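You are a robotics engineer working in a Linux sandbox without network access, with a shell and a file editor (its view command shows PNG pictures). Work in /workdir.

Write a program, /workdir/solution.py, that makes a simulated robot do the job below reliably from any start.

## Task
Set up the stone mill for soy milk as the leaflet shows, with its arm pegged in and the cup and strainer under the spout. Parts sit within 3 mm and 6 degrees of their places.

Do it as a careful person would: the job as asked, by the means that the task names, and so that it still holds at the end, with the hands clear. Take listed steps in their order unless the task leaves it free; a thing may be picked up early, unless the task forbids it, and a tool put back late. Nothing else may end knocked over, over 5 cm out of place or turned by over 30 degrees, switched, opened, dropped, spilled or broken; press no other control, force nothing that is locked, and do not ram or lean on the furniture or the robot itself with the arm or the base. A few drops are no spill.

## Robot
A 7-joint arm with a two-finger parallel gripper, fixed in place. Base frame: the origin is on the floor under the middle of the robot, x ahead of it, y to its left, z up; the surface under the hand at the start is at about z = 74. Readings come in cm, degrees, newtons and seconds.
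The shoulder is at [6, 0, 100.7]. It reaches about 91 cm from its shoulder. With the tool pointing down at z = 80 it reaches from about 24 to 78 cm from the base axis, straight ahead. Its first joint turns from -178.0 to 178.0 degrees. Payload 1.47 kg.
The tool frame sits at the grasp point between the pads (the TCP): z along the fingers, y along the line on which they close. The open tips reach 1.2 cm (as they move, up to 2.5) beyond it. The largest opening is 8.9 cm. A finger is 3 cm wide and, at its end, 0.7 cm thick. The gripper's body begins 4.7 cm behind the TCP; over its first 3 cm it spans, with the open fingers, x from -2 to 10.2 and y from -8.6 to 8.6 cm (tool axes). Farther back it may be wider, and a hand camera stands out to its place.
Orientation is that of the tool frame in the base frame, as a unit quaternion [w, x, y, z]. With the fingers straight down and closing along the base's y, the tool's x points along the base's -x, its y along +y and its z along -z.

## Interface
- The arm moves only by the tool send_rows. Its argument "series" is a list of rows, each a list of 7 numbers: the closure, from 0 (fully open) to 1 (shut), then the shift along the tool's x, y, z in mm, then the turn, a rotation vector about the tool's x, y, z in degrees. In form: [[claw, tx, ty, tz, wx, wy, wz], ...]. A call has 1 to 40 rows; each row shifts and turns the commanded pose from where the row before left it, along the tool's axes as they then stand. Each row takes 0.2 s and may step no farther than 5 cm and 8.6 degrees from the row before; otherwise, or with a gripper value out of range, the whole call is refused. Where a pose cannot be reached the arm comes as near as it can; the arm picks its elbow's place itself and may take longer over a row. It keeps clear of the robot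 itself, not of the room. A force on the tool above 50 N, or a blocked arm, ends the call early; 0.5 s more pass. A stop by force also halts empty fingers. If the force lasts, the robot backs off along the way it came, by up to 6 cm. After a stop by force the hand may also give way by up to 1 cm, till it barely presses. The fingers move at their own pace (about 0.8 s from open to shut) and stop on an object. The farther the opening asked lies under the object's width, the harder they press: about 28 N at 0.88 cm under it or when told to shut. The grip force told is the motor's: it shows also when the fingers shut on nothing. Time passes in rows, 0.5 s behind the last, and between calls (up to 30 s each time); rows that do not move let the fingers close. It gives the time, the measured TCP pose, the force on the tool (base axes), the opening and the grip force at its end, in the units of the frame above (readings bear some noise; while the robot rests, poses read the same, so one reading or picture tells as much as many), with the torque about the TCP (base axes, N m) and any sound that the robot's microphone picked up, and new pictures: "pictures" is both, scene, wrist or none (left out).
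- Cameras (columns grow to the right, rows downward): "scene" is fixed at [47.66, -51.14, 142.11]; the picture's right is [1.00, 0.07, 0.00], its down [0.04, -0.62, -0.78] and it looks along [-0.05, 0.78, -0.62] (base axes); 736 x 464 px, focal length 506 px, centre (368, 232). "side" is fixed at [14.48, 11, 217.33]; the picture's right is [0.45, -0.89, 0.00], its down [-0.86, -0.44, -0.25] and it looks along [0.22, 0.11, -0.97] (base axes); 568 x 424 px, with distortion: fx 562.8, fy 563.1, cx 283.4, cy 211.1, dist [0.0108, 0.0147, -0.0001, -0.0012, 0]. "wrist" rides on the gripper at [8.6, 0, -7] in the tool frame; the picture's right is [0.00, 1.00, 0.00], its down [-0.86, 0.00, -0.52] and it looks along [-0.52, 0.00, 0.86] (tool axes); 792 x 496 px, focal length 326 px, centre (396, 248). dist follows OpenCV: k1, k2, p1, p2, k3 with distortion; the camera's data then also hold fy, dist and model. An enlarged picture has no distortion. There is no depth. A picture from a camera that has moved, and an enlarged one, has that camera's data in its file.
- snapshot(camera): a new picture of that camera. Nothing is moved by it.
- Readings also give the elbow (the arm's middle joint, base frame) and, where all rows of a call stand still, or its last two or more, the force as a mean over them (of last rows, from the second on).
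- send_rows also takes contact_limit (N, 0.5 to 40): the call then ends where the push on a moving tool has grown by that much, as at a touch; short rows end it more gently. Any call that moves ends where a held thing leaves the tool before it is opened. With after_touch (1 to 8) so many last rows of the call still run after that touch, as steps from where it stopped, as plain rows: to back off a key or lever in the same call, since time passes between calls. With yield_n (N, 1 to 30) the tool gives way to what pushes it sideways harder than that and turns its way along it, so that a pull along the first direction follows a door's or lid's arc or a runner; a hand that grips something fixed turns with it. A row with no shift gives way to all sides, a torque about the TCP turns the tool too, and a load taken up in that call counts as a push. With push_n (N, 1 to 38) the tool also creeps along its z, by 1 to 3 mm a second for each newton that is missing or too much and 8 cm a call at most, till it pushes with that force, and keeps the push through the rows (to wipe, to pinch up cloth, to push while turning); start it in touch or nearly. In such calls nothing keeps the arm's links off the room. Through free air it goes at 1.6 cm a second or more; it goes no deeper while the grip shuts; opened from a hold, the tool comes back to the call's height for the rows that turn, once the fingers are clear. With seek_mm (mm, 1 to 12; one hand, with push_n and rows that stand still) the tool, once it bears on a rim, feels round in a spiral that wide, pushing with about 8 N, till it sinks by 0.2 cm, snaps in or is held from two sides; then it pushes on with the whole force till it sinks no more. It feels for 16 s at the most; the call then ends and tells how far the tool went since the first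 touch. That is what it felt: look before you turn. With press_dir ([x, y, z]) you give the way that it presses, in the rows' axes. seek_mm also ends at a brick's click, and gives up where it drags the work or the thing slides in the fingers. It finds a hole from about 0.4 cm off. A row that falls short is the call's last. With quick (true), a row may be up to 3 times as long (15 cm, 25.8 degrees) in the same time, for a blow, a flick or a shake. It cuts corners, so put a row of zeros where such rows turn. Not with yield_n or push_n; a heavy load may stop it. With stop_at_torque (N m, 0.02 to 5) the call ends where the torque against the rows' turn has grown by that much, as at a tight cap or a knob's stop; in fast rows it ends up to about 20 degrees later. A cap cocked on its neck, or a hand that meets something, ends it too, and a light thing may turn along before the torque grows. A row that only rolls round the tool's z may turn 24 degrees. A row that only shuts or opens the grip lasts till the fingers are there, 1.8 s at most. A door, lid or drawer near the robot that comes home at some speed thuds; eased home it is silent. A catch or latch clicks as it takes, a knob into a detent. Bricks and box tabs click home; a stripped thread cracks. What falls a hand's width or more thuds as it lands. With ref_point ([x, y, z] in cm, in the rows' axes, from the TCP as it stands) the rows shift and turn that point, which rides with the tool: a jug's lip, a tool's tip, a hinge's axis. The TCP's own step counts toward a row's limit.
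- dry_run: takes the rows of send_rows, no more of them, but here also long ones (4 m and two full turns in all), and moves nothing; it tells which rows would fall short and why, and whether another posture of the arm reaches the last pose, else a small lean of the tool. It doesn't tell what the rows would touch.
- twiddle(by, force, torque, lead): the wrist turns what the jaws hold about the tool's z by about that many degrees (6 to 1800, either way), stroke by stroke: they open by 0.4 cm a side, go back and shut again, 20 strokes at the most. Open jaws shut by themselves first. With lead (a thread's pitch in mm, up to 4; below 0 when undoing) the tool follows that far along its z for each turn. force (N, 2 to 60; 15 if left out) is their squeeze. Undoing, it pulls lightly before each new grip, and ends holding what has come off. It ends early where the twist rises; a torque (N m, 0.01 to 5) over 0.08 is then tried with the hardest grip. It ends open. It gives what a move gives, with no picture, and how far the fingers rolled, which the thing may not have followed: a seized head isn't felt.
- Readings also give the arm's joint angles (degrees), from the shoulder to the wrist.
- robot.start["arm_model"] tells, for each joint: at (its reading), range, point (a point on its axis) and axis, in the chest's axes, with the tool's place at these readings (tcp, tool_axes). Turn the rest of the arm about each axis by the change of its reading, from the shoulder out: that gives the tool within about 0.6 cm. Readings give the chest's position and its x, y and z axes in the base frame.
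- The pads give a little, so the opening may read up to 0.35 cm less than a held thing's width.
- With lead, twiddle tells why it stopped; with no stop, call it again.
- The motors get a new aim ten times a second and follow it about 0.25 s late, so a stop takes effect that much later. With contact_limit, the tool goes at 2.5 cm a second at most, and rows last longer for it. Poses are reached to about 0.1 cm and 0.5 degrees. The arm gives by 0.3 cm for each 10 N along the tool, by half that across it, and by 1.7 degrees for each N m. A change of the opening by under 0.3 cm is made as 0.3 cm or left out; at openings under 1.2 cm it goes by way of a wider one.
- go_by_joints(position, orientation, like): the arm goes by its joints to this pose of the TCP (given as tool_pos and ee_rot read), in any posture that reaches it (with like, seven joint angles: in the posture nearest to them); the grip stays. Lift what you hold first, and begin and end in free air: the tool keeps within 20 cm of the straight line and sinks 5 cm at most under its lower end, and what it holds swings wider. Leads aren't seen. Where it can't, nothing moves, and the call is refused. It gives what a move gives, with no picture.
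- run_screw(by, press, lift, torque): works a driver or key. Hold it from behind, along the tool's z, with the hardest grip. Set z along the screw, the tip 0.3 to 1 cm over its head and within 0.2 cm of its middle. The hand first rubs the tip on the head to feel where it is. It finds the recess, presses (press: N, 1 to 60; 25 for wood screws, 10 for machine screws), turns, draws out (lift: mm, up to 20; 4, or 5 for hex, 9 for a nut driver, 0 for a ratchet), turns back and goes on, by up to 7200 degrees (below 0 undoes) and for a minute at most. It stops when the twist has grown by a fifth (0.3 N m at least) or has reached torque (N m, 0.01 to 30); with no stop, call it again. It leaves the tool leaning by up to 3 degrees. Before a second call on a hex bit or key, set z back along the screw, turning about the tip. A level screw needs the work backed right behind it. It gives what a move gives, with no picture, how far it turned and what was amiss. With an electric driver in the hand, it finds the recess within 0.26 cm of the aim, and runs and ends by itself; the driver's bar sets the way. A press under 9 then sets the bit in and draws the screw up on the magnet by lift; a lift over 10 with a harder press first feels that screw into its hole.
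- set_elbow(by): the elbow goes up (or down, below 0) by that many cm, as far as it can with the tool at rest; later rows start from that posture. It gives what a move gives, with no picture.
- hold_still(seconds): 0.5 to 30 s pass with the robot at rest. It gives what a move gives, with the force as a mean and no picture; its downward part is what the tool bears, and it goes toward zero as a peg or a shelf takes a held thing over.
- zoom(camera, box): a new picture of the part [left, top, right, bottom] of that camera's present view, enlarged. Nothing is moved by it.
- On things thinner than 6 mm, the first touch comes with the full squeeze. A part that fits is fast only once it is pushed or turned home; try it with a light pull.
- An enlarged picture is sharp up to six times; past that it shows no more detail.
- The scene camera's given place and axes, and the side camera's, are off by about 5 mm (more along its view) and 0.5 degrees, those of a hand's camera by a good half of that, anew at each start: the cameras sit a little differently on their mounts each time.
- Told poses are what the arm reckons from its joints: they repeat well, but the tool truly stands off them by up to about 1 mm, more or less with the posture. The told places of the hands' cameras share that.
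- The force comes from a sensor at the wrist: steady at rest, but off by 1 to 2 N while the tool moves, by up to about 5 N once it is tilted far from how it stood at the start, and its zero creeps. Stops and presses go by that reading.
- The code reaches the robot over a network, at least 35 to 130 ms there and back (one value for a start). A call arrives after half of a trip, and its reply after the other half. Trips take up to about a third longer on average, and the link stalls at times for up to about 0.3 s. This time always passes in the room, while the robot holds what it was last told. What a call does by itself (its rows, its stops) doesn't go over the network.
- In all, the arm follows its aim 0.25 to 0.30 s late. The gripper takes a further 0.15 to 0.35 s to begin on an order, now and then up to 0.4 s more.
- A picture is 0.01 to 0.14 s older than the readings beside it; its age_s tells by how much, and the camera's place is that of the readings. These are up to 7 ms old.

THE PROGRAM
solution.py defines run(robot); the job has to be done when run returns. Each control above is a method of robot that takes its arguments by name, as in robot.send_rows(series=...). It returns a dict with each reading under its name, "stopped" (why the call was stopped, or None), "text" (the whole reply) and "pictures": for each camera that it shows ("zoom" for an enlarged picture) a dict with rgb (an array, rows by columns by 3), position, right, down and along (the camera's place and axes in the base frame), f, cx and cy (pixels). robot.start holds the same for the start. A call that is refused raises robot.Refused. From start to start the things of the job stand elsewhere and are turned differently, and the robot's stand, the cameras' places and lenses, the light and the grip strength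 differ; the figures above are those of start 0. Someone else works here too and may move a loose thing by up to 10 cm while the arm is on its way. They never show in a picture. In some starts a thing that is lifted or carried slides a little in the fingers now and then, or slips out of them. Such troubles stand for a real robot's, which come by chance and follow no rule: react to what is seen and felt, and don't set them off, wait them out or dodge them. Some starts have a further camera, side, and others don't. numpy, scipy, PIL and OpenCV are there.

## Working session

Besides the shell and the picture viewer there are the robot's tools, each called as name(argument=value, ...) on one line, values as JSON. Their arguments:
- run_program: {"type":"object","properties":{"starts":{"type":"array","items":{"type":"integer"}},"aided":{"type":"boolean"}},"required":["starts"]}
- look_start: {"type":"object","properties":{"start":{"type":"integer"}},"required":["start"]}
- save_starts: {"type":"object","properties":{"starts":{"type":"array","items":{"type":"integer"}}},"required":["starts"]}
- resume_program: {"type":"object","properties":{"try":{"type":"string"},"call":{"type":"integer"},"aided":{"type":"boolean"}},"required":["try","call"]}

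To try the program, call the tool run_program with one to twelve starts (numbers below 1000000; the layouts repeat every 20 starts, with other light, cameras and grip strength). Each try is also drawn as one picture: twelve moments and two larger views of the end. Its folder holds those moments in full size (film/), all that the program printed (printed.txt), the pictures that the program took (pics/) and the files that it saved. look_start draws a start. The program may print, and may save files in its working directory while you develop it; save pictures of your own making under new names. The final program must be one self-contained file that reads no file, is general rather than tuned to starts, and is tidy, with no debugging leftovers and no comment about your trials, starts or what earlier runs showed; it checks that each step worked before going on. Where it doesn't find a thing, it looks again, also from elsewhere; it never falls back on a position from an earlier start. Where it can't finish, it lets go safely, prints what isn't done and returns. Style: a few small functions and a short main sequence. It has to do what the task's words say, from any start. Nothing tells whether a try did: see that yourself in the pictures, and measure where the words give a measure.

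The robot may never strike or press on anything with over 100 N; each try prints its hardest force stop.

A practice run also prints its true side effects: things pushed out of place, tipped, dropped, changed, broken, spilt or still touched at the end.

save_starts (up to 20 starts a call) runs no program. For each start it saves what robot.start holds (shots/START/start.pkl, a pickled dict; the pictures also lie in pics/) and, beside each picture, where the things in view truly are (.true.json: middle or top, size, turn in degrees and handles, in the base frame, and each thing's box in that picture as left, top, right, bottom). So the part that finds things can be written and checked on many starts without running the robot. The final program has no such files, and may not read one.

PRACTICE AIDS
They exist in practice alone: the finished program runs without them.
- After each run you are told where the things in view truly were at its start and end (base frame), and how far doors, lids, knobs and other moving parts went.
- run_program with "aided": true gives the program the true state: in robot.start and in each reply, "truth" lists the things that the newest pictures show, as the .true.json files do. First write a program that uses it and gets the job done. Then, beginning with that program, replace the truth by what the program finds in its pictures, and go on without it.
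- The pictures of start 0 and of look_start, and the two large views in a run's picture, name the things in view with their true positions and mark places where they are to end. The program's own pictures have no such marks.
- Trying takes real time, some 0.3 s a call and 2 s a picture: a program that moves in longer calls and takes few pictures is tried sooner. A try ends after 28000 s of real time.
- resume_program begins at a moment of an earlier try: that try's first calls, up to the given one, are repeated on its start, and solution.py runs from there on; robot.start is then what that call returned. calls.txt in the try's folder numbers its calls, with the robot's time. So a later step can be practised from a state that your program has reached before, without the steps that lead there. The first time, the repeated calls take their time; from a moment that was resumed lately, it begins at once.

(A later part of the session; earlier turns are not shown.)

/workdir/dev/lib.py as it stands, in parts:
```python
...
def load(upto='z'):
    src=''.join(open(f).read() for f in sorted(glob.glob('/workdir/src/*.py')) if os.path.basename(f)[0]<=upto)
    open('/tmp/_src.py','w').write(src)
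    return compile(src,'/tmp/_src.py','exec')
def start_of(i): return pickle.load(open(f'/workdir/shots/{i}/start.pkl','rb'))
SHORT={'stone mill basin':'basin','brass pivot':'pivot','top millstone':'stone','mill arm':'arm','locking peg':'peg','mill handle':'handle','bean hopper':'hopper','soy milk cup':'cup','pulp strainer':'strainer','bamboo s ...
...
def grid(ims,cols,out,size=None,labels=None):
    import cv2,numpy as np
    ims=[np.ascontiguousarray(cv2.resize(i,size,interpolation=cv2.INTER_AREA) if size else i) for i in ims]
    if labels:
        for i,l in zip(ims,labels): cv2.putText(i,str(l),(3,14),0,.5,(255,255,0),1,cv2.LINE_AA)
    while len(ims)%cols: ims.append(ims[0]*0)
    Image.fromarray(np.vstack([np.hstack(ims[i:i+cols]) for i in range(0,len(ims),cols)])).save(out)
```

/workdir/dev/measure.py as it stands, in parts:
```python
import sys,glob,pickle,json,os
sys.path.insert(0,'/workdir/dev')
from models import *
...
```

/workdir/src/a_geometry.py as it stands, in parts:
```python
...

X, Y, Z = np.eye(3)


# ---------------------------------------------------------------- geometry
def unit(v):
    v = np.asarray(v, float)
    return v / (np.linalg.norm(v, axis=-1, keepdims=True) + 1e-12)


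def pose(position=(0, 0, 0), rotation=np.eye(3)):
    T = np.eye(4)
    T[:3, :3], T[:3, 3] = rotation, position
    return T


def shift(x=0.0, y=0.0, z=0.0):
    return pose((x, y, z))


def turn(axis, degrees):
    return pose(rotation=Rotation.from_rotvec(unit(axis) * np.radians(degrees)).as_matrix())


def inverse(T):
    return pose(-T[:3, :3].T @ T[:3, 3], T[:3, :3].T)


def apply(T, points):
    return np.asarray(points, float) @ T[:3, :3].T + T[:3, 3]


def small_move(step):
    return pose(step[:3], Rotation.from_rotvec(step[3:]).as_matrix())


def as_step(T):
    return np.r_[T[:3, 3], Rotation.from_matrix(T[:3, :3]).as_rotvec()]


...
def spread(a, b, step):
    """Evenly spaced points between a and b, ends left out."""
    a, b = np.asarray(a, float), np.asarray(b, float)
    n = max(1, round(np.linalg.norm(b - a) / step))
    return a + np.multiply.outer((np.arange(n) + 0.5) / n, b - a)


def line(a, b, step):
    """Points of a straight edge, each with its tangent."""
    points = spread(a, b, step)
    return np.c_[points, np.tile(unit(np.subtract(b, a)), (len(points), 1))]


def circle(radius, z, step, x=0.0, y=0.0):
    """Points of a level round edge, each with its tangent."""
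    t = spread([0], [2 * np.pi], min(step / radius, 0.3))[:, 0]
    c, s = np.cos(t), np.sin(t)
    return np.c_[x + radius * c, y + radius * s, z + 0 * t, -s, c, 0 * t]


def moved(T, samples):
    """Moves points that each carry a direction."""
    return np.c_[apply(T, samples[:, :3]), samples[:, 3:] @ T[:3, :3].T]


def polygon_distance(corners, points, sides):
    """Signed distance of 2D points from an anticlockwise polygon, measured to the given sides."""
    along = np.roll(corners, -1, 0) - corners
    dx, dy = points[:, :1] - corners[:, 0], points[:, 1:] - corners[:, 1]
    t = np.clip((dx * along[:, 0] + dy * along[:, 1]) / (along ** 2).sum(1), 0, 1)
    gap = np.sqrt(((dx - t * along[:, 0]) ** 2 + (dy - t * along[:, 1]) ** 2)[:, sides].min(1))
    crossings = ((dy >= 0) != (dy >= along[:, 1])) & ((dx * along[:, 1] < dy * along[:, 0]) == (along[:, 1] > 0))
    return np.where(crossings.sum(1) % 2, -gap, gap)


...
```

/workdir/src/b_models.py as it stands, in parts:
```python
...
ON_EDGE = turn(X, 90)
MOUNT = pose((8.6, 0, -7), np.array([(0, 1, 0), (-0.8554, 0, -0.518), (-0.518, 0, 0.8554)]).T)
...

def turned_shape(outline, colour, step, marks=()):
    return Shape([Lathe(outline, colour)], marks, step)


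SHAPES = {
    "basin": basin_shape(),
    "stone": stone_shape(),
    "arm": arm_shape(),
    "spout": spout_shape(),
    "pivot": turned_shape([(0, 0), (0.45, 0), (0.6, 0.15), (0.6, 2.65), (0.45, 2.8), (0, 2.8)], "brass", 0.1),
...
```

```bash
cd /workdir && cp src/a_geometry.py dev/old_geometry.py && python3 - <<'E'
s=open('src/a_geometry.py').read()
head=s[:s.index("def polygon_distance")]
head=head.replace("import cv2\n","from functools import lru_cache\n\nimport cv2\n")
tail='''def polygon_distance(corners, points, sides=slice(None)):
    """Signed distance of 2D points from a polygon, measured to the given sides."""
    along = np.roll(corners, -1, 0) - corners
    dx, dy = points[:, :1] - corners[:, 0], points[:, 1:2] - corners[:, 1]
    t = np.clip((dx * along[:, 0] + dy * along[:, 1]) / (along ** 2).sum(1), 0, 1)
    gap = np.sqrt(((dx - t * along[:, 0]) ** 2 + (dy - t * along[:, 1]) ** 2)[:, sides].min(1))
    crossings = ((dy >= 0) != (dy >= along[:, 1])) & ((dx * along[:, 1] < dy * along[:, 0]) == (along[:, 1] > 0))
    return np.where(crossings.sum(1) % 2, -gap, gap)


class Lathe:
    """A solid of revolution about z, from its anticlockwise (radius, height) outline.

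    With gap, a slot of that half width is cut out of it along +x."""

    def __init__(self, outline, colour=None, frame=np.eye(4), gap=-np.inf):
        self.corners, self.colour, self.frame, self.gap = np.array(outline, float), colour, frame, gap
        ends = np.roll(self.corners, -1, 0)
        self.real = self.corners[:, 0] + ends[:, 0] > 0
        self.starts, self.ends = self.corners[self.real], ends[self.real]

    def in_gap(self, x, y):
        return np.minimum(self.gap - abs(y), x)

    def uncut(self, samples):
        samples = np.vstack([np.zeros((0, 6)), *samples])
        return samples[self.in_gap(*samples.T[:2]) < 0]

    def distance(self, p):
        whole = polygon_distance(self.corners, np.c_[np.hypot(p[:, 0], p[:, 1]), p[:, 2]], self.real)
        return np.maximum(whole, self.in_gap(*p.T[:2]))

    def crossed(self, p, rays):
        """Which rays, leaving the points p, pass through a face."""
        (r0, z0), (dr, dz) = self.starts.T, (self.ends - self.starts).T
        climb = np.where(abs(rays[:, 2:]) < 1e-4, 1e-4, rays[:, 2:])
        t0, dt = (z0 - p[:, 2:]) / climb, dz / climb
        x0, y0, dx, dy = p[:, :1] + rays[:, :1] * t0, p[:, 1:2] + rays[:, 1:2] * t0, rays[:, :1] * dt, rays[:, 1:2] * dt
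        a, b, c = dx * dx + dy * dy - dr * dr, x0 * dx + y0 * dy - r0 * dr, x0 * x0 + y0 * y0 - r0 * r0
        with np.errstate(invalid="ignore", divide="ignore"):
            s = (np.multiply.outer((1, -1), np.sqrt(b * b - a * c)) - b) / a
            hit = (abs(s - 0.5) <= 0.5) & (t0 + s * dt > GRAZE) & (self.in_gap(x0 + s * dx, y0 + s * dy) < 0)
        return hit.any((0, 2))

    def surface(self, step):
        rings = []
        for a, b in zip(self.starts, self.ends):
            dr, dz = unit(b - a)
            for r, z in spread(a, b, step):
                ring = circle(r, z, step)
                rings.append(np.c_[ring[:, :3], dz * ring[:, 4], -dz * ring[:, 3], 0 * ring[:, 5] - dr])
        return self.uncut(rings)

    def creases(self, step):
        c = self.corners
        bends = (unit(c - np.roll(c, 1, 0)) * unit(np.roll(c, -1, 0) - c)).sum(1)
        return self.uncut(circle(r, z, step) for (r, z), bend in zip(c, bends) if r > 0 and bend < 0.9)

    def flanks(self, step, eye):
        """The lines along which the round faces turn away from the eye."""
        found = []
        for (r0, z0), (r1, z1) in zip(self.starts, self.ends):
            if z1 - z0 > 0.25:
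                cosine = (r0 + (eye[2] - z0) * (r1 - r0) / (z1 - z0)) / (np.hypot(*eye[:2]) + 1e-9)
                for side in (1, -1) if abs(cosine) < 1 else ():
                    t = np.arctan2(eye[1], eye[0]) + side * np.arccos(cosine)
                    out = np.array([np.cos(t), np.sin(t), 0])
                    found.append(line(r0 * out + z0 * Z, r1 * out + z1 * Z, step))
        return self.uncut(found)


class Prism:
    """An anticlockwise (x, y) outline drawn out between two heights."""

    def __init__(self, outline, low, high, colour=None, frame=np.eye(4)):
        self.corners, self.colour, self.frame = np.array(outline, float), colour, frame
        self.low, self.high = low, high
        self.starts, self.ends = self.corners, np.roll(self.corners, -1, 0)

    def distance(self, p):
        flat, tall = polygon_distance(self.corners, p), np.maximum(self.low - p[:, 2], p[:, 2] - self.high)
        return np.minimum(np.maximum(flat, tall), 0) + np.hypot(np.maximum(flat, 0), np.maximum(tall, 0))

    def crossed(self, p, rays):
        """Which rays, leaving the points p, pass through a face."""
        (x0, y0), (dx, dy) = self.starts.T, (self.ends - self.starts).T
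        x, y, slant = x0 - p[:, :1], y0 - p[:, 1:2], rays[:, :1] * dy - rays[:, 1:2] * dx + 1e-12
        t, s = (x * dy - y * dx) / slant, (x * rays[:, 1:2] - y * rays[:, :1]) / slant
        z = p[:, 2:] + t * rays[:, 2:]
        hit = ((t > GRAZE) & (abs(s - 0.5) <= 0.5) & (self.low < z) & (z < self.high)).any(1)
        for z in self.low, self.high:
            t = (z - p[:, 2]) / (rays[:, 2] + 1e-12)
            hit |= (t > GRAZE) & (polygon_distance(self.corners, p + t[:, None] * rays) < 0)
        return hit

    def surface(self, step):
        found = []
        for a, b in zip(self.starts, self.ends):
            dx, dy = unit(b - a)
            found += [(*p, z, dy, -dx, 0) for p in spread(a, b, step) for z, in spread([self.low], [self.high], step)]
        low, high = self.corners.min(0), self.corners.max(0)
        grid = np.array([(x, y) for x, in spread(low[:1], high[:1], step) for y, in spread(low[1:], high[1:], step)])
        for p in grid[polygon_distance(self.corners, grid) < 0]:
            found += [(*p, self.low, 0, 0, -1), (*p, self.high, 0, 0, 1)]
        return np.array(found)

    def creases(self, step):
        level = [line((*a, z), (*b, z), step) for a, b in zip(self.starts, self.ends) for z in (self.low, self.high)]
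        return np.vstack(level + [line((*a, self.low), (*a, self.high), step) for a in self.corners])

    def flanks(self, step, eye):
        return np.zeros((0, 6))


def block(x0, x1, y0, y1, z0, z1, colour=None):
    y0, y1 = sorted((y0, y1))
    return Prism([(x0, y0), (x1, y0), (x1, y1), (x0, y1)], z0, z1, colour)


class Shape:
    """Solids joined rigidly, with marks (holes, stripes) that show as edges on them."""

    def __init__(self, solids, marks=(), step=0.25):
        self.solids, self.step = [(solid, inverse(solid.frame)) for solid in solids], step
        self.creases = np.vstack([moved(solid.frame, solid.creases(step)) for solid in solids] + list(marks))
        skins = [moved(solid.frame, solid.surface(step)) for solid in solids]
        self.skin = np.vstack(skins)
        self.colours = np.concatenate([[solid.colour] * len(skin) for solid, skin in zip(solids, skins)])
        self.centre = (self.creases[:, :3].min(0) + self.creases[:, :3].max(0)) / 2
        self.radius = np.linalg.norm(self.creases[:, :3] - self.centre, axis=1).max()

    def distance(self, points):
        return np.min([solid.distance(apply(back, points)) for solid, back in self.solids], 0)

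    def edges(self, eye):
        flanks = [moved(solid.frame, solid.flanks(self.step, apply(back, eye))) for solid, back in self.solids]
        return np.vstack([self.creases] + flanks)

    def hides(self, points, eye):
        """Which points have this shape between them and the eye."""
        rays, hidden = unit(eye - points), np.zeros(len(points), bool)
        near = np.linalg.norm(np.cross(self.centre - points, rays), axis=1) < self.radius
        for solid, back in self.solids if near.any() else ():
            hidden[near] |= solid.crossed(apply(back, points[near]), rays[near] @ back[:3, :3].T)
        return hidden


class Body:
    """A shape at a pose."""

    def __init__(self, shape, T):
        self.shape, self.pose, self.back = shape, T, inverse(T)
        self.centre = apply(T, shape.centre)

    def distance(self, points, limit=3.0):
        """How far the points are from the body, exact up to the limit."""
        gaps = np.full(len(points), limit)
        near = np.linalg.norm(points - self.centre, axis=1) < self.shape.radius + limit
        if near.any():
            gaps[near] = np.minimum(self.shape.distance(apply(self.back, points[near])), limit)
        return gaps

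    def hides(self, points, eye):
        return self.shape.hides(apply(self.back, points), apply(self.back, eye))

    def edges(self, eye):
        return moved(self.pose, self.shape.edges(apply(self.back, eye)))

    def skin(self):
        return moved(self.pose, self.shape.skin)
'''
head=head.replace("X, Y, Z = np.eye(3)\n","X, Y, Z = np.eye(3)\nGRAZE = 0.07\n")
open('src/a_geometry.py','w').write(head+tail)
s=open('src/b_models.py').read()
s=s.replace('''def turned_shape(''','''def tip_reach(width):
    """How far the finger tips stand beyond the TCP."""
    return np.sqrt(5.5 ** 2 - (width / 2 - 0.9) ** 2) - 2.99


@lru_cache(None)
def hand_shape(width):
    half, tip = width / 2, tip_reach(width)
    link = [(1.3, -7.6), (1.3, -10), (5.2, -10), (half + 4.3, tip - 8.4), (half + 4.3, tip - 6.2),
            (half + 1.3, tip - 3.6), (half + 0.2, tip - 4), (half + 0.2, tip - 5)]
    body = [(-3.9, -18), (3.9, -18), (3.9, -11), (2.3, -4.7), (-2.3, -4.7), (-3.9, -11)]
    stalk = [(3, -13), (3.8, -13.4), (9.6, -9.6), (8.8, -8.8)]
    solids = [Prism(body, -5.2, 5.2, frame=ON_EDGE), block(-5.7, -3.3, -1.7, 1.7, -12.2, -8.2)]
    for side in 1, -1:
        solids += [block(-1.6, 1.6, side * half, side * (half + 0.7), tip - 4, tip),
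                   block(-0.75, 0.75, side * (half + 0.7), side * (half + 1.2), tip - 4, tip - 0.8),
                   Prism(link, -1.4, 1.4, frame=turn(Z, 90 * side) @ ON_EDGE)]
    return Shape(solids, step=0.8)


def turned_shape(''')
open('src/b_models.py','w').write(s)
E
cat > src/c_vision.py <<'E'


# ---------------------------------------------------------------- measuring in pictures

class View:
    """A picture with its camera, and the hand if it is the wrist's."""

    def __init__(self, picture, mounting=np.eye(4), width=None):
        axes = Rotation.from_matrix(np.c_[picture["right"], picture["down"], picture["along"]]).as_matrix()
        self.told = pose(picture["position"], axes)
        self.f, self.centre = picture["f"], np.array([picture["cx"], picture["cy"]]) - 0.5
        self.size = np.array(picture["rgb"].shape[1::-1])
        self.logs = cv2.GaussianBlur(np.log(picture["rgb"].astype(np.float32) + 12), (0, 0), 0.8)
        self.tool = self.told @ inverse(MOUNT)
        self.hand = [] if width is None else [Body(hand_shape(round(width, 1)), self.tool)]
        self.mount(mounting)

    def mount(self, mounting):
        """Corrects the camera's told pose by the way it really sits."""
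        self.camera = self.told @ mounting
        self.back, self.eye = inverse(self.camera), self.camera[:3, 3]

    def project(self, points):
        p = apply(self.back, points)
        return self.centre + self.f * p[..., :2] / np.maximum(p[..., 2:], 1e-3)

    def scale(self, point):
        """Pixels to a cm at that point."""
        return self.f / max(apply(self.back, point)[2], 1)

    def shows(self, points, bodies=()):
        """Which points are in the picture and not behind the hand or one of the bodies."""
        seen = (abs(self.project(points) - self.size / 2) < self.size / 2 - 4).all(1)
        for body in [*bodies, *self.hand]:
            seen[seen] = ~body.hides(points[seen], self.eye)
        return seen

    def visible_edges(self, body, others):
        edges = body.edges(self.eye)
        return edges[self.shows(edges[:, :3], [body, *others])]

    def match(self, edges, spread_px):
        """Looks across each model edge for the picture's edge: its normal, its offset in pixels and its weight."""
        at = self.project(edges[:, :3])
        along = unit(self.project(edges[:, :3] + 0.01 * edges[:, 3:]) - at)
        across = along[:, ::-1] * (-1, 1)
        steps = np.arange(-int(2.5 * spread_px) - 3, int(2.5 * spread_px) + 4)
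        lines = at[:, None] + across[:, None] * steps[:, None]
        profile = sum(sample(self.logs, lines + k * along[:, None]) for k in (-3, -1.5, 0, 1.5, 3)) / 5
        slope = np.linalg.norm(profile[:, 2:] - profile[:, :-2], axis=2) / 2
        before, here, after = slope[:, :-2], slope[:, 1:-1], slope[:, 2:]
        strength = here ** 2 / (here ** 2 + 0.04 ** 2) * ((here >= after) & (here > before) & (here > 0.012))
        offsets = steps[2:-2] + np.clip(0.5 * (before - after) / (before - 2 * here + after - 1e-9), -0.5, 0.5)
        best = np.arange(len(at)), (strength * np.exp(-0.5 * (offsets / spread_px) ** 2)).argmax(1)
        return across, offsets[best], strength[best]


def sample(image, pixels):
    pixels = pixels.astype(np.float32)
    return cv2.remap(image, pixels[..., 0], pixels[..., 1], cv2.INTER_LINEAR, borderMode=cv2.BORDER_REPLICATE)


def edge_equations(body, view, others, tolerance):
    """How the edges' misses change with small moves of the body and of the camera, and those misses, weighted."""
    edges = view.visible_edges(body, others)
    if len(edges) < 5:
        return np.zeros((0, 13))
    spread_px = max(tolerance * view.scale(body.centre), 1)
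    across, offsets, strength = view.match(edges, spread_px)
    points = edges[:, :3]
    pull = np.stack([((view.project(points + 1e-3 * axis) - view.project(points)) * across).sum(1) / 1e-3
                     for axis in (X, Y, Z)], 1)
    R, C = body.pose[:3, :3], view.camera[:3, :3]
    rows = np.c_[pull @ R, np.cross(points - body.pose[:3, 3], pull) @ R,
                 -pull @ C, -np.cross(points - view.eye, pull) @ C, offsets]
    return rows * (np.sqrt(0.1 * strength) / (1 + (offsets / (0.7 * spread_px)) ** 2) / spread_px)[:, None]


def fit(body, views, others, tolerances, doubt=(1, 1, 1, 0.3, 0.3, 0.3)):
    """Moves a body onto its edges in the views; doubt is how far (cm, radians) it may be from where it was put."""
    first = body
    for tolerance in tolerances:
        rows = np.vstack([edge_equations(body, view, others, tolerance) for view in views])
        A = np.vstack([rows[:, :6], np.diag(1 / np.array(doubt))])
        b = np.r_[rows[:, 12], -as_step(first.back @ body.pose) / doubt]
        body = Body(body.shape, body.pose @ small_move(np.linalg.lstsq(A, b)[0]))
    return body


def calibrate(basin, views, others, tolerances):
    """Fits the level basin together with the way that the wrist camera sits on its mount."""
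    mounting, doubt = np.eye(4), np.array([9, 9, 0.03, 1e-3, 1e-3, 9, 0.4, 0.4, 0.4, 0.01, 0.01, 0.01])
    first = basin
    for tolerance in tolerances:
        rows = np.vstack([edge_equations(basin, view, others, tolerance) for view in views])
        A = np.vstack([rows[:, :12], np.diag(1 / doubt)])
        b = np.r_[rows[:, 12], -np.r_[as_step(first.back @ basin.pose), as_step(mounting)] / doubt]
        step = np.linalg.lstsq(A, b)[0]
        basin, mounting = Body(basin.shape, basin.pose @ small_move(step[:6])), mounting @ small_move(step[6:])
        for view in views:
            view.mount(mounting)
    return basin, mounting


def edge_support(body, views, others, tolerance=0.04):
    """The share of the body's visible edges that the views bear out."""
    support = [0.0]
    for view in views:
        edges = view.visible_edges(body, others)
        if len(edges):
            spread_px = max(tolerance * view.scale(body.centre), 0.8)
            _, offsets, strength = view.match(edges, spread_px)
            support += list(strength * np.exp(-0.5 * (offsets / spread_px) ** 2))
    return np.mean(support)
E
cat >> dev/lib.py <<'E'
def survey_of(i): return pickle.load(open(glob.glob(f'/workdir/runs/00[78]_start{i}/survey.pkl')[0],'rb'))
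DEV='''
def overlay(view,rgb,bodies,others=(),col=(255,0,255)):
    im=(255*(rgb/255.)**.7).astype(np.uint8).copy()
    for b in bodies:
        for p in view.project(view.visible_edges(b,[o for o in others if o is not b])[:,:3]): cv2.circle(im,(int(p[0]*16),int(p[1]*16)),12,col,-1,cv2.LINE_AA,4)
    return im
def crop(view,im,body,size=160,m=1.25):
    c=view.project(body.centre); r=max(body.shape.radius*m,2)*view.scale(body.centre); k=size/(2*r)
    return cv2.warpAffine(im,np.array([[k,0,size/2-k*c[0]],[0,k,size/2-k*c[1]]]),(size,size),flags=cv2.INTER_AREA if k<1 else cv2.INTER_LINEAR)
def shot(view,rgb,body,others=(),size=160,m=1.25):
    c=view.project(body.centre); r=max(body.shape.radius*m,2)*view.scale(body.centre); k=size/(2*r)
    im=crop(view,(255*(rgb/255.)**.7).astype(np.uint8),body,size,m)
    for p in (view.project(view.visible_edges(body,[o for o in others if o is not body])[:,:3])-c)*k+size/2: cv2.circle(im,(int(p[0]*16),int(p[1]*16)),6,(255,0,255),-1,cv2.LINE_AA,4)
    return im
def from_truth(name,t):
    sh=SHAPES[name]; c=shift(*t['centre']); Y0=turn(Z,t['yaw']); out=[]
    if name=='basin': return [c@Y0@shift(-4.35,0,-5.9)]
    k=t['tilt']
    if k==0: return [c@Y0@shift(*-sh.centre)]
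    for d in range(0,360,15):
        R=turn((np.cos(np.radians(d)),np.sin(np.radians(d)),0),k)
        out.append(c@turn(Z,t['yaw']-np.degrees(np.arctan2(R[1,0],R[0,0])) if k<60 or k>120 else 0)@R@shift(*-sh.centre))
    return out
'''
E
cat > dev/fit_truth.py <<'E'
import sys; sys.path.insert(0,'/workdir/dev')
from lib import *
exec(load()); exec(DEV)
for i in map(int,sys.argv[1:]):
    t0=time.time(); o,tr=survey_of(i); T={SHORT[t['name']]:t for t in tr if t['name'] in SHORT}
    V=[View(z,width=r['grip_width']) for tag,z,r in o]; tags=[x[0] for x in o]
    basin=Body(SHAPES['basin'],from_truth('basin',T['basin'])[0])
    b,cal=calibrate(basin,[v for v,t in zip(V,tags) if t=='basin'],[],[.5,.4,.3,.2,.15,.1,.07,.05,.04])
    for v in V: v.mount(cal)
    W={'basin':b}
    print(i,'cal',(as_step(cal)*[1,1,1,57.3,57.3,57.3]).round(2),'basin',(as_step(basin.back@b.pose)*[1,1,1,57.3,57.3,57.3]).round(2),round(time.time()-t0,1))
    line_=''
    for n in 'stone handle arm pivot peg cup strainer hopper spout'.split():
        vs=[v for v,t in zip(V,tags) if t==('left' if n in'stone handle arm pivot peg' else 'right')]
        c=[Body(SHAPES[n],P) for P in from_truth(n,T[n])]
        c=sorted(c,key=lambda b:-edge_support(b,vs,W.values(),.12))[:3]
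        c=[fit(b,vs,W.values(),[.15,.1,.07,.05,.04],(.1,.1,.1,.05,.05,.05)) for b in c]
        s=[edge_support(b,vs,W.values()) for b in c]; W[n]=c[np.argmax(s)]
        line_+=f" {n} {max(s):.2f} {(10*(W[n].centre-T[n]['centre'])).round().astype(int)}"
    print('   ',line_)
    pickle.dump((cal,{n:b.pose for n,b in W.items()}),open(f'/workdir/dev/gt{i}.pkl','wb'))
E
python3 dev/fit_truth.py 0 1 2 3 4 5 6 7 8 9 > /tmp/o1 & python3 dev/fit_truth.py 10 11 12 13 14 15 16 17 18 19 > /tmp/o2; wait; cat /tmp/o1 /tmp/o2
```

```text
0 cal [ 0.05  0.21 -0.31  0.    0.02 -0.16] basin [ 0.    0.03  0.01 -0.    0.01  0.24] 0.5
     stone 0.42 [0 0 0] handle 0.44 [0 0 0] arm 0.59 [-1  0  0] pivot 0.47 [0 0 0] peg 0.34 [0 0 0] cup 0.53 [1 0 0] strainer 0.71 [0 0 0] hopper 0.56 [0 0 0] spout 0.70 [-1 -1  0]
1 cal [-0.16  0.14 -0.58 -0.04  0.02 -0.17] basin [-0.05 -0.08  0.01  0.    0.    0.22] 0.5
     stone 0.65 [0 0 0] handle 0.61 [1 0 0] arm 0.77 [1 0 1] pivot 0.59 [0 0 0] peg 0.75 [0 0 0] cup 0.62 [0 0 1] strainer 0.82 [0 1 0] hopper 0.54 [0 0 1] spout 0.71 [0 0 1]
2 cal [ 0.01 -0.04 -0.23  0.02 -0.27 -0.2 ] basin [-0.   0.1 -0.   0.   0.   0.1] 0.5
     stone 0.24 [0 0 0] handle 0.25 [0 0 0] arm 0.29 [ 0  0 -1] pivot 0.34 [0 0 0] peg 0.27 [0 0 0] cup 0.25 [0 0 0] strainer 0.27 [0 0 0] hopper 0.28 [0 0 0] spout 0.46 [ 0 -1  0]
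3 cal [ 0.03  0.08 -0.19 -0.14  0.22 -0.27] basin [-0.09 -0.08  0.   -0.01 -0.   -0.11] 0.5
     stone 0.56 [ 0  1 -1] handle 0.52 [0 1 0] arm 0.68 [1 0 1] pivot 0.70 [1 0 0] peg 0.64 [1 1 0] cup 0.71 [0 0 0] strainer 0.84 [1 1 0] hopper 0.68 [0 1 0] spout 0.77 [0 1 1]
4 cal [-0.03  0.35 -0.64 -0.03 -0.17 -0.02] basin [-0.06  0.03 -0.02 -0.01 -0.    0.07] 0.5
     stone 0.55 [0 0 0] handle 0.63 [ 0 -1  0] arm 0.66 [0 0 1] pivot 0.62 [0 0 0] peg 0.44 [0 0 0] cup 0.54 [-1  0  0] strainer 0.63 [0 1 1] hopper 0.43 [0 0 0] spout 0.60 [0 0 0]
5 cal [-0.14  0.06 -0.31 -0.17  0.06 -0.03] basin [ 0.    0.19  0.    0.02 -0.    0.1 ] 0.5
     stone 0.48 [0 0 0] handle 0.65 [0 1 0] arm 0.71 [0 1 0] pivot 0.63 [0 1 0] peg 0.31 [0 0 0] cup 0.58 [0 1 0] strainer 0.77 [ 1  1 -1] hopper 0.46 [0 0 0] spout 0.81 [1 1 0]
6 cal [ 0.13 -0.46 -0.2  -0.23 -0.13  0.08] basin [-0.08 -0.03  0.01 -0.01  0.01 -0.19] 0.5
     stone 0.54 [ 0  0 -1] handle 0.33 [0 0 0] arm 0.71 [-1  1  1] pivot 0.37 [0 0 0] peg 0.52 [0 1 0] cup 0.50 [0 0 0] strainer 0.70 [0 1 0] hopper 0.58 [1 1 0] spout 0.62 [0 1 0]
7 cal [ 0.21 -0.09  0.09  0.19  0.02 -0.05] basin [-0.06  0.17  0.01  0.01  0.   -0.29] 0.5
     stone 0.48 [-1  0  0] handle 0.39 [0 1 0] arm 0.27 [ 0  0 -1] pivot 0.43 [-1  0  0] peg 0.43 [-1  0  0] cup 0.57 [0 0 0] strainer 0.77 [-1  1  0] hopper 0.62 [0 1 1] spout 0.72 [-1  1  1]
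8 cal [-0.08  0.03 -0.88 -0.15  0.22  0.05] basin [-0.03  0.    0.   -0.01 -0.    0.53] 0.4
     stone 0.53 [1 0 0] handle 0.65 [0 0 0] arm 0.61 [ 1 -1 -1] pivot 0.57 [1 0 0] peg 0.39 [0 0 0] cup 0.56 [ 0 -1  0] strainer 0.79 [ 1 -1  0] hopper 0.60 [0 0 0] spout 0.75 [ 1 -1  0]
9 cal [ 0.13 -0.17  0.38  0.15 -0.03 -0.26] basin [-0.07 -0.08  0.01  0.01  0.02  0.22] 0.5
     stone 0.45 [-1 -1  0] handle 0.41 [ 0 -1  0] arm 0.42 [-1 -1  0] pivot 0.32 [0 0 0] peg 0.41 [ 0  0 -1] cup 0.57 [ 0 -1  0] strainer 0.81 [ 0 -1  0] hopper 0.66 [0 0 0] spout 0.71 [-1 -1  0]
10 cal [ 0.06 -0.04  0.23 -0.43 -0.33 -0.07] basin [-0.14 -0.02  0.    0.    0.   -0.11] 0.5
     stone 0.43 [ 0 -1 -1] handle 0.36 [0 0 0] arm 0.55 [-1  0 -1] pivot 0.31 [-1  0  0] peg 0.60 [-1  0 -1] cup 0.40 [0 0 0] strainer 0.60 [-1 -1  0] hopper 0.33 [0 0 0] spout 0.75 [-1 -1  0]
11 cal [ 0.07 -0.02 -0.37  0.08  0.23 -0.13] basin [-0.16  0.12  0.02  0.   -0.   -0.31] 0.5
     stone 0.51 [1 0 0] handle 0.61 [1 1 0] arm 0.45 [1 1 0] pivot 0.37 [0 0 0] peg 0.48 [0 0 0] cup 0.46 [0 0 0] strainer 0.81 [1 0 0] hopper 0.66 [1 0 1] spout 0.70 [1 0 1]
12 cal [ 0.1  -0.09  0.08 -0.09  0.17  0.07] basin [-0.04 -0.04 -0.02 -0.   -0.    0.19] 0.5
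     stone 0.65 [ 0  0 -1] handle 0.39 [0 0 0] arm 0.76 [-1  1 -1] pivot 0.69 [0 0 0] peg 0.67 [-1  1  0] cup 0.66 [0 1 0] strainer 0.84 [0 1 0] hopper 0.67 [0 1 1] spout 0.78 [0 1 1]
13 cal [ 0.32  0.1  -0.06 -0.08  0.07 -0.07] basin [ 0.15 -0.11 -0.01  0.01 -0.   -0.36] 0.5
     stone 0.31 [0 0 0] handle 0.58 [1 0 0] arm 0.48 [ 1  0 -1] pivot 0.65 [1 0 0] peg 0.35 [0 0 0] cup 0.44 [0 0 0] strainer 0.85 [ 1 -1  0] hopper 0.31 [0 0 0] spout 0.38 [ 1  0 -1]
14 cal [-0.27  0.04 -0.01  0.05  0.44 -0.24] basin [-0.04  0.14  0.    0.01  0.01  0.24] 0.5
     stone 0.51 [0 1 0] handle 0.42 [-1  0  0] arm 0.69 [-1  1  0] pivot 0.45 [-1  0  0] peg 0.42 [-1  0  0] cup 0.59 [0 0 0] strainer 0.74 [-1  0  0] hopper 0.55 [-1  1  0] spout 0.55 [-1  0  0]
15 cal [ 0.   -0.14 -0.04 -0.22 -0.03 -0.16] basin [-0.03  0.07  0.    0.02  0.    0.36] 0.5
     stone 0.62 [0 0 0] handle 0.58 [0 1 0] arm 0.77 [1 0 0] pivot 0.60 [0 1 0] peg 0.68 [0 0 0] cup 0.55 [0 1 0] strainer 0.79 [0 1 0] hopper 0.62 [0 1 0] spout 0.76 [0 1 1]
16 cal [-0.06  0.04  0.65  0.13  0.3  -0.12] basin [-0.07  0.08 -0.    0.    0.01  0.03] 0.4
     stone 0.37 [0 0 0] handle 0.41 [0 1 0] arm 0.34 [0 0 0] pivot 0.48 [0 1 0] peg 0.36 [1 1 0] cup 0.53 [0 0 0] strainer 0.71 [0 1 0] hopper 0.56 [0 0 0] spout 0.69 [0 0 0]
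17 cal [-0.12 -0.12 -0.61  0.08  0.26  0.12] basin [-0.18 -0.03  0.   -0.01  0.01  0.47] 0.5
     stone 0.62 [1 1 0] handle 0.60 [1 1 0] arm 0.77 [0 1 0] pivot 0.57 [1 0 0] peg 0.64 [0 1 0] cup 0.42 [0 0 0] strainer 0.85 [1 1 0] hopper 0.73 [0 1 1] spout 0.79 [0 1 1]
18 cal [-0.01 -0.09 -0.23 -0.08 -0.14  0.08] basin [ 0.01  0.01 -0.   -0.02  0.01 -0.32] 0.4
     stone 0.57 [-1  1  0] handle 0.41 [0 0 1] arm 0.75 [0 1 0] pivot 0.49 [0 0 0] peg 0.46 [0 0 0] cup 0.64 [0 0 0] strainer 0.82 [0 0 0] hopper 0.72 [0 0 0] spout 0.70 [0 0 0]
19 cal [ 0.07  0.07 -0.17 -0.21  0.   -0.03] basin [-0.02  0.01 -0.    0.    0.    0.18] 0.4
     stone 0.22 [0 0 0] handle 0.19 [0 1 0] arm 0.13 [0 0 0] pivot 0.10 [0 0 0] peg 0.23 [0 0 0] cup 0.32 [0 0 0] strainer 0.32 [0 0 0] hopper 0.24 [0 0 0] spout 0.29 [0 0 0]
```

```bash
cd /workdir && cat > /tmp/t1.py <<'E'
import sys; sys.path.insert(0,'/workdir/dev')
from lib import *
exec(load()); exec(DEV)
ims=[]
for i in (19,2,13,7,16,12):
    o,tr=survey_of(i); cal,W=pickle.load(open(f'dev/gt{i}.pkl','rb')); W={n:Body(SHAPES[n],T) for n,T in W.items()}
    for n,b in W.items():
        tag='basin' if n=='basin' else 'left' if n in'stone handle arm pivot peg' else 'right'
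        _,z,r=[x for x in o if x[0]==tag][0]; v=View(z,cal,r['grip_width'])
        ims.append(crop(v,z['rgb'],b,150))
grid(ims,10,'/tmp/a.png')
E
python3 /tmp/t1.py
```

```text
(no output)
```

View /tmp/a.png

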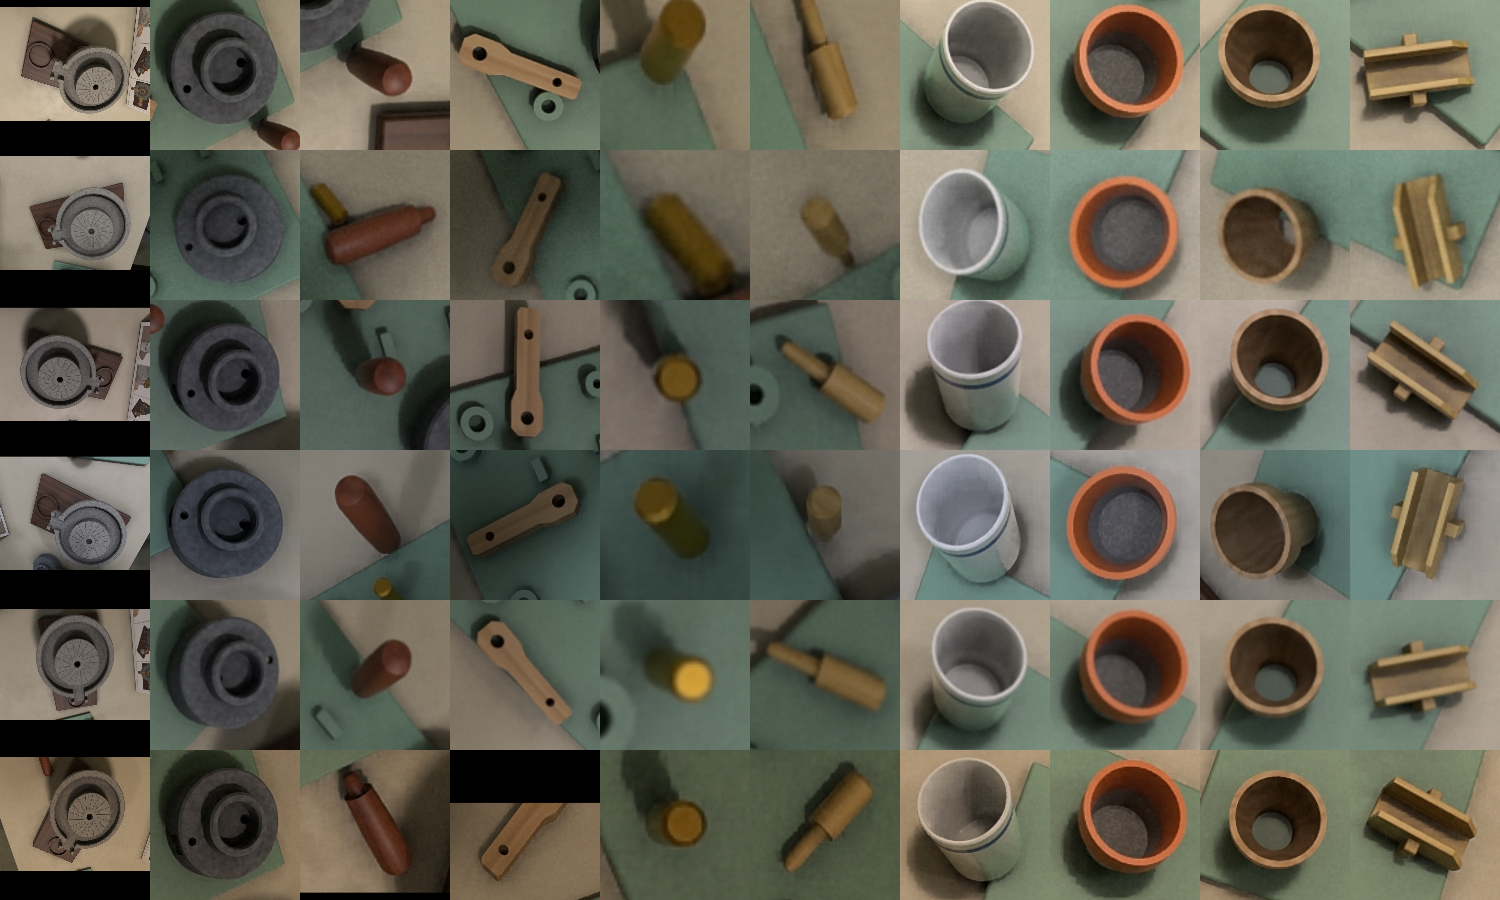

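```bash
cd /workdir && cat > /tmp/t1.py <<'E'
import sys; sys.path.insert(0,'/workdir/dev')
from lib import *
exec(load()); exec(DEV)
for i in (19,2,12):
    o,tr=survey_of(i); cal,W=pickle.load(open(f'dev/gt{i}.pkl','rb')); W={n:Body(SHAPES[n],T) for n,T in W.items()}
    print(i, start_of(i)['pictures']['wrist'].keys())
    for k,(tag,z,r) in enumerate(o):
        v=View(z,cal,r['grip_width']); s=''
        for n,b in W.items():
            if not v.shows(b.centre[None])[0] or n in('peg','pivot'): continue
            # image shift that fits best
            sh=np.zeros(2)
            for tol in (3,2,1.5,1,1):
                v.centre=v.centre+sh*0
                e=v.visible_edges(b,[])
                if len(e)<10: break
                a,off,w=v.match(e,tol); w=np.sqrt(w)/(1+(off/tol)**2); d=np.linalg.lstsq(a*w[:,None],off*w)[0]; v.centre=v.centre+d; sh+=d
            s+=f' {n} {sh.round(1)} {edge_support(b,[v],[]):.2f}'; v.centre=v.centre-sh
        print('  ',tag,z['age_s'],s)
E
python3 /tmp/t1.py
```

```text
19 dict_keys(['position', 'right', 'down', 'along', 'f', 'cx', 'cy', 'age_s', 'rgb'])
   over 0.045  basin [0.5 0. ] 0.31 stone [-0.8 -0.7] 0.31 handle [0.5 0.7] 0.38 arm [ 0.6 -0.4] 0.49 cup [-0.1 -1.6] 0.47 strainer [-0.9 -0.5] 0.44 hopper [-1.  -1.9] 0.43 spout [-1.2  0.6] 0.55
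   over 0.043  basin [-1. -2.] 0.39 stone [-0.3 -0.5] 0.34 handle [-2.9 -3.1] 0.73 arm [-0.2  0.9] 0.34 cup [-0.2 -1. ] 0.45 strainer [ 0.2 -2.1] 0.70 hopper [-0.2 -1.7] 0.41 spout [ 0.5 -1.6] 0.53
   over 0.017  basin [-1.  -2.1] 0.45 stone [-1.4 -2.1] 0.43 handle [-1.8 -3.2] 0.73 arm [-0.7  0.8] 0.25 cup [-0.1 -0.6] 0.48 strainer [ 0.1 -1.4] 0.67 hopper [ 0.8 -2. ] 0.58 spout [ 0.4 -2. ] 0.68
   left 0.018  stone [ 0.4 -0.5] 0.24 handle [ 0.7 -0.8] 0.28 arm [1.4 1.5] 0.11
   left 0.036  stone [0.2 0. ] 0.21 handle [-0.3 -1.4] 0.18 arm [ 0.5 -1. ] 0.20
   basin 0.047  basin [-0.3 -0.9] 0.20
   full 0.04  basin [-0.6 -1.5] 0.26 cup [-0.5 -1.1] 0.44 strainer [-1.3 -1.7] 0.69 hopper [-0.6 -1.6] 0.60 spout [-0.7 -2.1] 0.69
   basin 0.038  basin [ 0.2 -0.6] 0.20 stone [-0.1  0. ] 0.25 handle [-0.6 -0. ] 0.20 hopper [-0.  -1.4] 0.31 spout [ 1.4 -2.3] 0.47
   full 0.041  basin [-0.6 -1.4] 0.27 stone [-0.2  0.1] 0.31 handle [-2.3 -2.7] 0.36 arm [-0.2  0.9] 0.37 cup [ 1.2 -0.8] 0.51 strainer [ 1.1 -1.7] 0.73 hopper [-0.3 -1. ] 0.40 spout [ 0.7 -2.5] 0.73
   basin 0.033  basin [-0.7 -0.9] 0.28
   full 0.026  basin [-1.8 -1.7] 0.43 stone [-1.7 -1.2] 0.66 handle [-1.8 -1.4] 0.52 arm [-1.8 -1.1] 0.77
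   right 0.02  cup [-0.5 -0.3] 0.36 strainer [-0.2 -0.4] 0.33 hopper [-1.2  0.2] 0.28 spout [-0.6  0.1] 0.32
   right 0.045  cup [ 0.3 -0.6] 0.29 strainer [-0.5 -0.7] 0.34 hopper [-0.  -0.2] 0.24 spout [-1.4 -1.4] 0.49
2 dict_keys(['position', 'right', 'down', 'along', 'f', 'cx', 'cy', 'age_s', 'rgb'])
   over 0.019  basin [1.1 2.1] 0.55 stone [ 0.2 -0.3] 0.34 handle [-0.2  0. ] 0.37 arm [1.9 1.8] 0.71 strainer [-0.2  1.6] 0.58 hopper [-0.   1.1] 0.45 spout [-0.1  0.7] 0.59
   over 0.035  basin [2.8 1.3] 0.58 stone [2.5 1.7] 0.60 handle [1.4 1.3] 0.36 arm [2.2 1.5] 0.65 cup [-0.1  0.5] 0.37 strainer [0.3 1.4] 0.41 hopper [0.8 1.5] 0.55 spout [0.6 1.8] 0.61
   over 0.032  basin [2.2 1. ] 0.56 cup [1.1 1.4] 0.53 strainer [1.6 1.9] 0.50 hopper [1.3 1.1] 0.33 spout [1.2 1.9] 0.62
   right 0.045  cup [0.4 1.2] 0.24 strainer [ 0.6 -0.2] 0.26 hopper [ 0.3 -0.4] 0.28 spout [1.  4.2] 0.76
   right 0.022  cup [0.9 1.5] 0.30 strainer [0.3 0.2] 0.30 hopper [0.4 0.2] 0.29 spout [0.1 0. ] 0.46
   basin 0.051  basin [1.2 1.4] 0.24
   full 0.031  basin [1.3 2.3] 0.44 stone [1.3 1.9] 0.62 handle [0.9 1.3] 0.55 arm [0.6 1.8] 0.69
   basin 0.028  basin [0.8 0.5] 0.22 stone [0.3 1. ] 0.24 arm [2.8 0.1] 0.41 hopper [-0.2 -0.7] 0.26 spout [0.3 2.4] 0.49
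   full 0.051  basin [1.7 1.2] 0.30 stone [ 0.7 -0.1] 0.28 handle [0.1 1. ] 0.32 arm [3.4 1.7] 0.64 cup [0.2 0.9] 0.35 strainer [-1.   2.1] 0.53 hopper [0.2 1.8] 0.41 spout [-0.  2.] 0.52
   basin 0.021  basin [ 0.1 -0.2] 0.23
   full 0.034  basin [0.5 0.5] 0.29 cup [0.9 0.8] 0.46 strainer [1.3 1.9] 0.53 hopper [ 0.9 -0. ] 0.39 spout [1.7 1.4] 0.55
   left 0.031  stone [0.4 0.6] 0.22 handle [-0.8  0.9] 0.25 arm [ 0.5 -0.6] 0.37
   left 0.041  stone [-0.4  0.4] 0.28 handle [ 1.9 -0.9] 0.37 arm [-0.8 -2.1] 0.37
12 dict_keys(['position', 'right', 'down', 'along', 'f', 'cx', 'cy', 'age_s', 'rgb'])
   over 0.047  basin [0.4 0. ] 0.64 stone [0.4 0.5] 0.74 handle [-0.4 -0.7] 0.55 arm [0.1 0.3] 0.75 cup [-0.3 -0.3] 0.60 strainer [ 0.1 -0.2] 0.68 hopper [-0.2 -0.2] 0.76 spout [-0.1 -0.1] 0.55
   over 0.02  basin [0.3 0.3] 0.64 stone [0.3 0.3] 0.67 handle [ 0.2 -0.2] 0.52 arm [0.2 0.3] 0.70 cup [ 0.1 -0.2] 0.58 strainer [ 0.  -0.2] 0.63 hopper [-0.2 -0.3] 0.57 spout [ 0.1 -0.1] 0.69
   over 0.02  basin [ 0.2 -0.2] 0.63 stone [-0.   0.2] 0.64 handle [-0.6 -0.6] 0.56 arm [0.  0.1] 0.70 cup [-0.2 -0.5] 0.58 strainer [ 0.2 -0.7] 0.72 hopper [ 0.3 -0.7] 0.53 spout [ 0.3 -0.5] 0.82
   left 0.047  stone [-0.1 -0.2] 0.65 handle [-0.8 -0.6] 0.45 arm [-0.1 -0.2] 0.79
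   left 0.04  stone [0.1 0. ] 0.65 handle [-0.7 -0.3] 0.36 arm [ 0.  -0.2] 0.76
   basin 0.027  basin [ 0.  -0.1] 0.71 handle [-0.4  0. ] 0.42
   full 0.043  basin [ 0. -0.] 0.66 cup [ 0.6 -0.5] 0.56 strainer [ 0.6 -0.5] 0.67 hopper [ 0.4 -0.5] 0.58 spout [ 0.5 -0.7] 0.73
   basin 0.037  basin [0.1 0.2] 0.74 handle [0. 0.] 0.34 hopper [-0.  -0.9] 0.72
   full 0.03  basin [0.1 0.2] 0.68 stone [-0.   0.7] 0.65 handle [-0.2 -0.2] 0.47 cup [-0.6 -0.5] 0.68 strainer [-0.4 -0.6] 0.85 hopper [-0.3 -0.6] 0.73 spout [-0.2 -0.5] 0.84
   basin 0.03  basin [-0.2 -0.1] 0.69 handle [-1.   0.3] 0.31
   full 0.047  basin [-0.1 -0.1] 0.65 stone [0.3 0.2] 0.70 handle [-0.6  0.6] 0.38 arm [-0.2  0.1] 0.71
   right 0.047  cup [0.  0.4] 0.69 strainer [0.1 0.2] 0.88 hopper [0.1 0.2] 0.66 spout [ 0.1 -0. ] 0.74
   right 0.037  cup [-0.5  0.2] 0.72 strainer [-0.3 -0.1] 0.84 hopper [-0.3 -0.1] 0.70 spout [-0.3 -0.1] 0.81
```

```bash
cd /workdir && cat > /tmp/t1.py <<'E'
import sys; sys.path.insert(0,'/workdir/dev')
from lib import *
exec(load()); exec(DEV)
for i in map(int,sys.argv[1:]):
    o,tr=survey_of(i); T={SHORT[t['name']]:t for t in tr if t['name'] in SHORT}; s=f'{i}'
    for use,tol in((('basin',),np.geomspace(.5,.04,30)),(('basin','over'),np.geomspace(.5,.04,30)),(('basin','over'),np.geomspace(.6,.04,60))):
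        V=[View(z,width=r['grip_width']) for tag,z,r in o if tag in use]
        basin=Body(SHAPES['basin'],from_truth('basin',T['basin'])[0])
        b,cal=calibrate(basin,V,[],tol)
        s+=f' | {edge_support(b,V,[]):.2f} '+' '.join(f'{x:5.2f}' for x in as_step(cal)*[1,1,1,57.3,57.3,57.3])
    print(s)
E
python3 /tmp/t1.py 0 1 2 3 4 5 6 7 8 9 > /tmp/o1 & python3 /tmp/t1.py 10 11 12 13 14 15 16 17 18 19 > /tmp/o2; wait; cat /tmp/o1 /tmp/o2
```

```text
0 | 0.56  0.05  0.21 -0.32  0.00  0.02 -0.15 | 0.56  0.09  0.22 -0.32  0.01 -0.10  0.06 | 0.56  0.09  0.22 -0.32  0.01 -0.10  0.06
1 | 0.71 -0.16  0.15 -0.58 -0.02  0.03 -0.20 | 0.69 -0.16  0.14 -0.58 -0.02  0.04 -0.26 | 0.69 -0.16  0.15 -0.58 -0.02  0.04 -0.26
2 | 0.36 -0.49 -0.36 -0.35 -0.10  0.12  0.12 | 0.59 -0.28 -0.17 -0.57  0.34 -0.24 -0.26 | 0.59 -0.28 -0.17 -0.57  0.34 -0.24 -0.26
3 | 0.70  0.03  0.08 -0.19 -0.13  0.24 -0.31 | 0.68  0.03  0.08 -0.19 -0.14  0.20 -0.21 | 0.68  0.03  0.08 -0.19 -0.13  0.20 -0.21
4 | 0.66 -0.03  0.37 -0.64 -0.01 -0.17 -0.02 | 0.63  0.00  0.45 -0.60  0.14 -0.21 -0.08 | 0.63  0.00  0.45 -0.60  0.14 -0.21 -0.08
5 | 0.69 -0.14  0.07 -0.32 -0.16  0.07 -0.04 | 0.67 -0.16  0.06 -0.32 -0.17  0.11 -0.09 | 0.67 -0.16  0.06 -0.32 -0.17  0.11 -0.09
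6 | 0.67  0.11 -0.47 -0.27 -0.26 -0.09  0.03 | 0.66 -0.01 -0.53 -0.29 -0.37  0.21 -0.40 | 0.66 -0.01 -0.53 -0.29 -0.37  0.21 -0.40
7 | 0.69  0.20 -0.05  0.09  0.26  0.05 -0.07 | 0.67  0.21 -0.04  0.09  0.27  0.05 -0.13 | 0.67  0.21 -0.04  0.09  0.27  0.05 -0.13
8 | 0.65 -0.10  0.01 -0.93 -0.17  0.25  0.01 | 0.64 -0.06 -0.01 -0.93 -0.21  0.17  0.12 | 0.64 -0.06 -0.01 -0.93 -0.21  0.17  0.12
9 | 0.66  0.13 -0.16  0.38  0.16 -0.02 -0.27 | 0.62  0.20 -0.12  0.40  0.24 -0.13 -0.32 | 0.62  0.20 -0.12  0.40  0.24 -0.13 -0.32
10 | 0.62 -0.20  0.33  0.56  0.11  0.08 -0.26 | 0.60 -0.18  0.31  0.57  0.08  0.05 -0.32 | 0.60 -0.18  0.31  0.57  0.08  0.05 -0.32
11 | 0.71  0.06 -0.00 -0.38  0.10  0.25 -0.18 | 0.67  0.12 -0.01 -0.37  0.10  0.15 -0.19 | 0.67  0.12 -0.01 -0.37  0.10  0.15 -0.19
12 | 0.71  0.10 -0.09  0.08 -0.09  0.18  0.07 | 0.67  0.13 -0.09  0.09 -0.08  0.11  0.13 | 0.67  0.13 -0.09  0.09 -0.08  0.11  0.13
13 | 0.66  0.32  0.09 -0.06 -0.10  0.07 -0.10 | 0.64  0.34  0.09 -0.05 -0.10  0.11 -0.42 | 0.64  0.34  0.09 -0.05 -0.10  0.11 -0.41
14 | 0.67 -0.28  0.05 -0.01  0.07  0.48 -0.30 | 0.66 -0.25  0.02 -0.01  0.02  0.36 -0.03 | 0.66 -0.25  0.02 -0.01  0.02  0.36 -0.03
15 | 0.71  0.00 -0.14 -0.05 -0.22 -0.03 -0.16 | 0.68 -0.04 -0.12 -0.04 -0.19  0.06 -0.25 | 0.68 -0.04 -0.12 -0.04 -0.19  0.06 -0.25
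16 | 0.61 -0.08  0.02  0.65  0.08  0.30 -0.00 | 0.59 -0.09  0.01  0.65  0.07  0.36 -0.16 | 0.59 -0.09  0.01  0.65  0.07  0.36 -0.16
17 | 0.71 -0.12 -0.12 -0.67  0.09  0.27  0.01 | 0.67 -0.07 -0.14 -0.67  0.05  0.16  0.11 | 0.67 -0.07 -0.14 -0.67  0.05  0.16  0.11
18 | 0.69 -0.01 -0.08 -0.23 -0.06 -0.14  0.09 | 0.65 -0.01 -0.07 -0.23 -0.06 -0.13  0.01 | 0.65 -0.01 -0.07 -0.23 -0.06 -0.13  0.01
19 | 0.58  0.09  0.35  0.26 -0.21  0.19  0.14 | 0.38  0.44  0.26 -0.23 -0.29 -0.45  0.71 | 0.63  0.24  0.28  0.30 -0.38  0.00 -0.25
```

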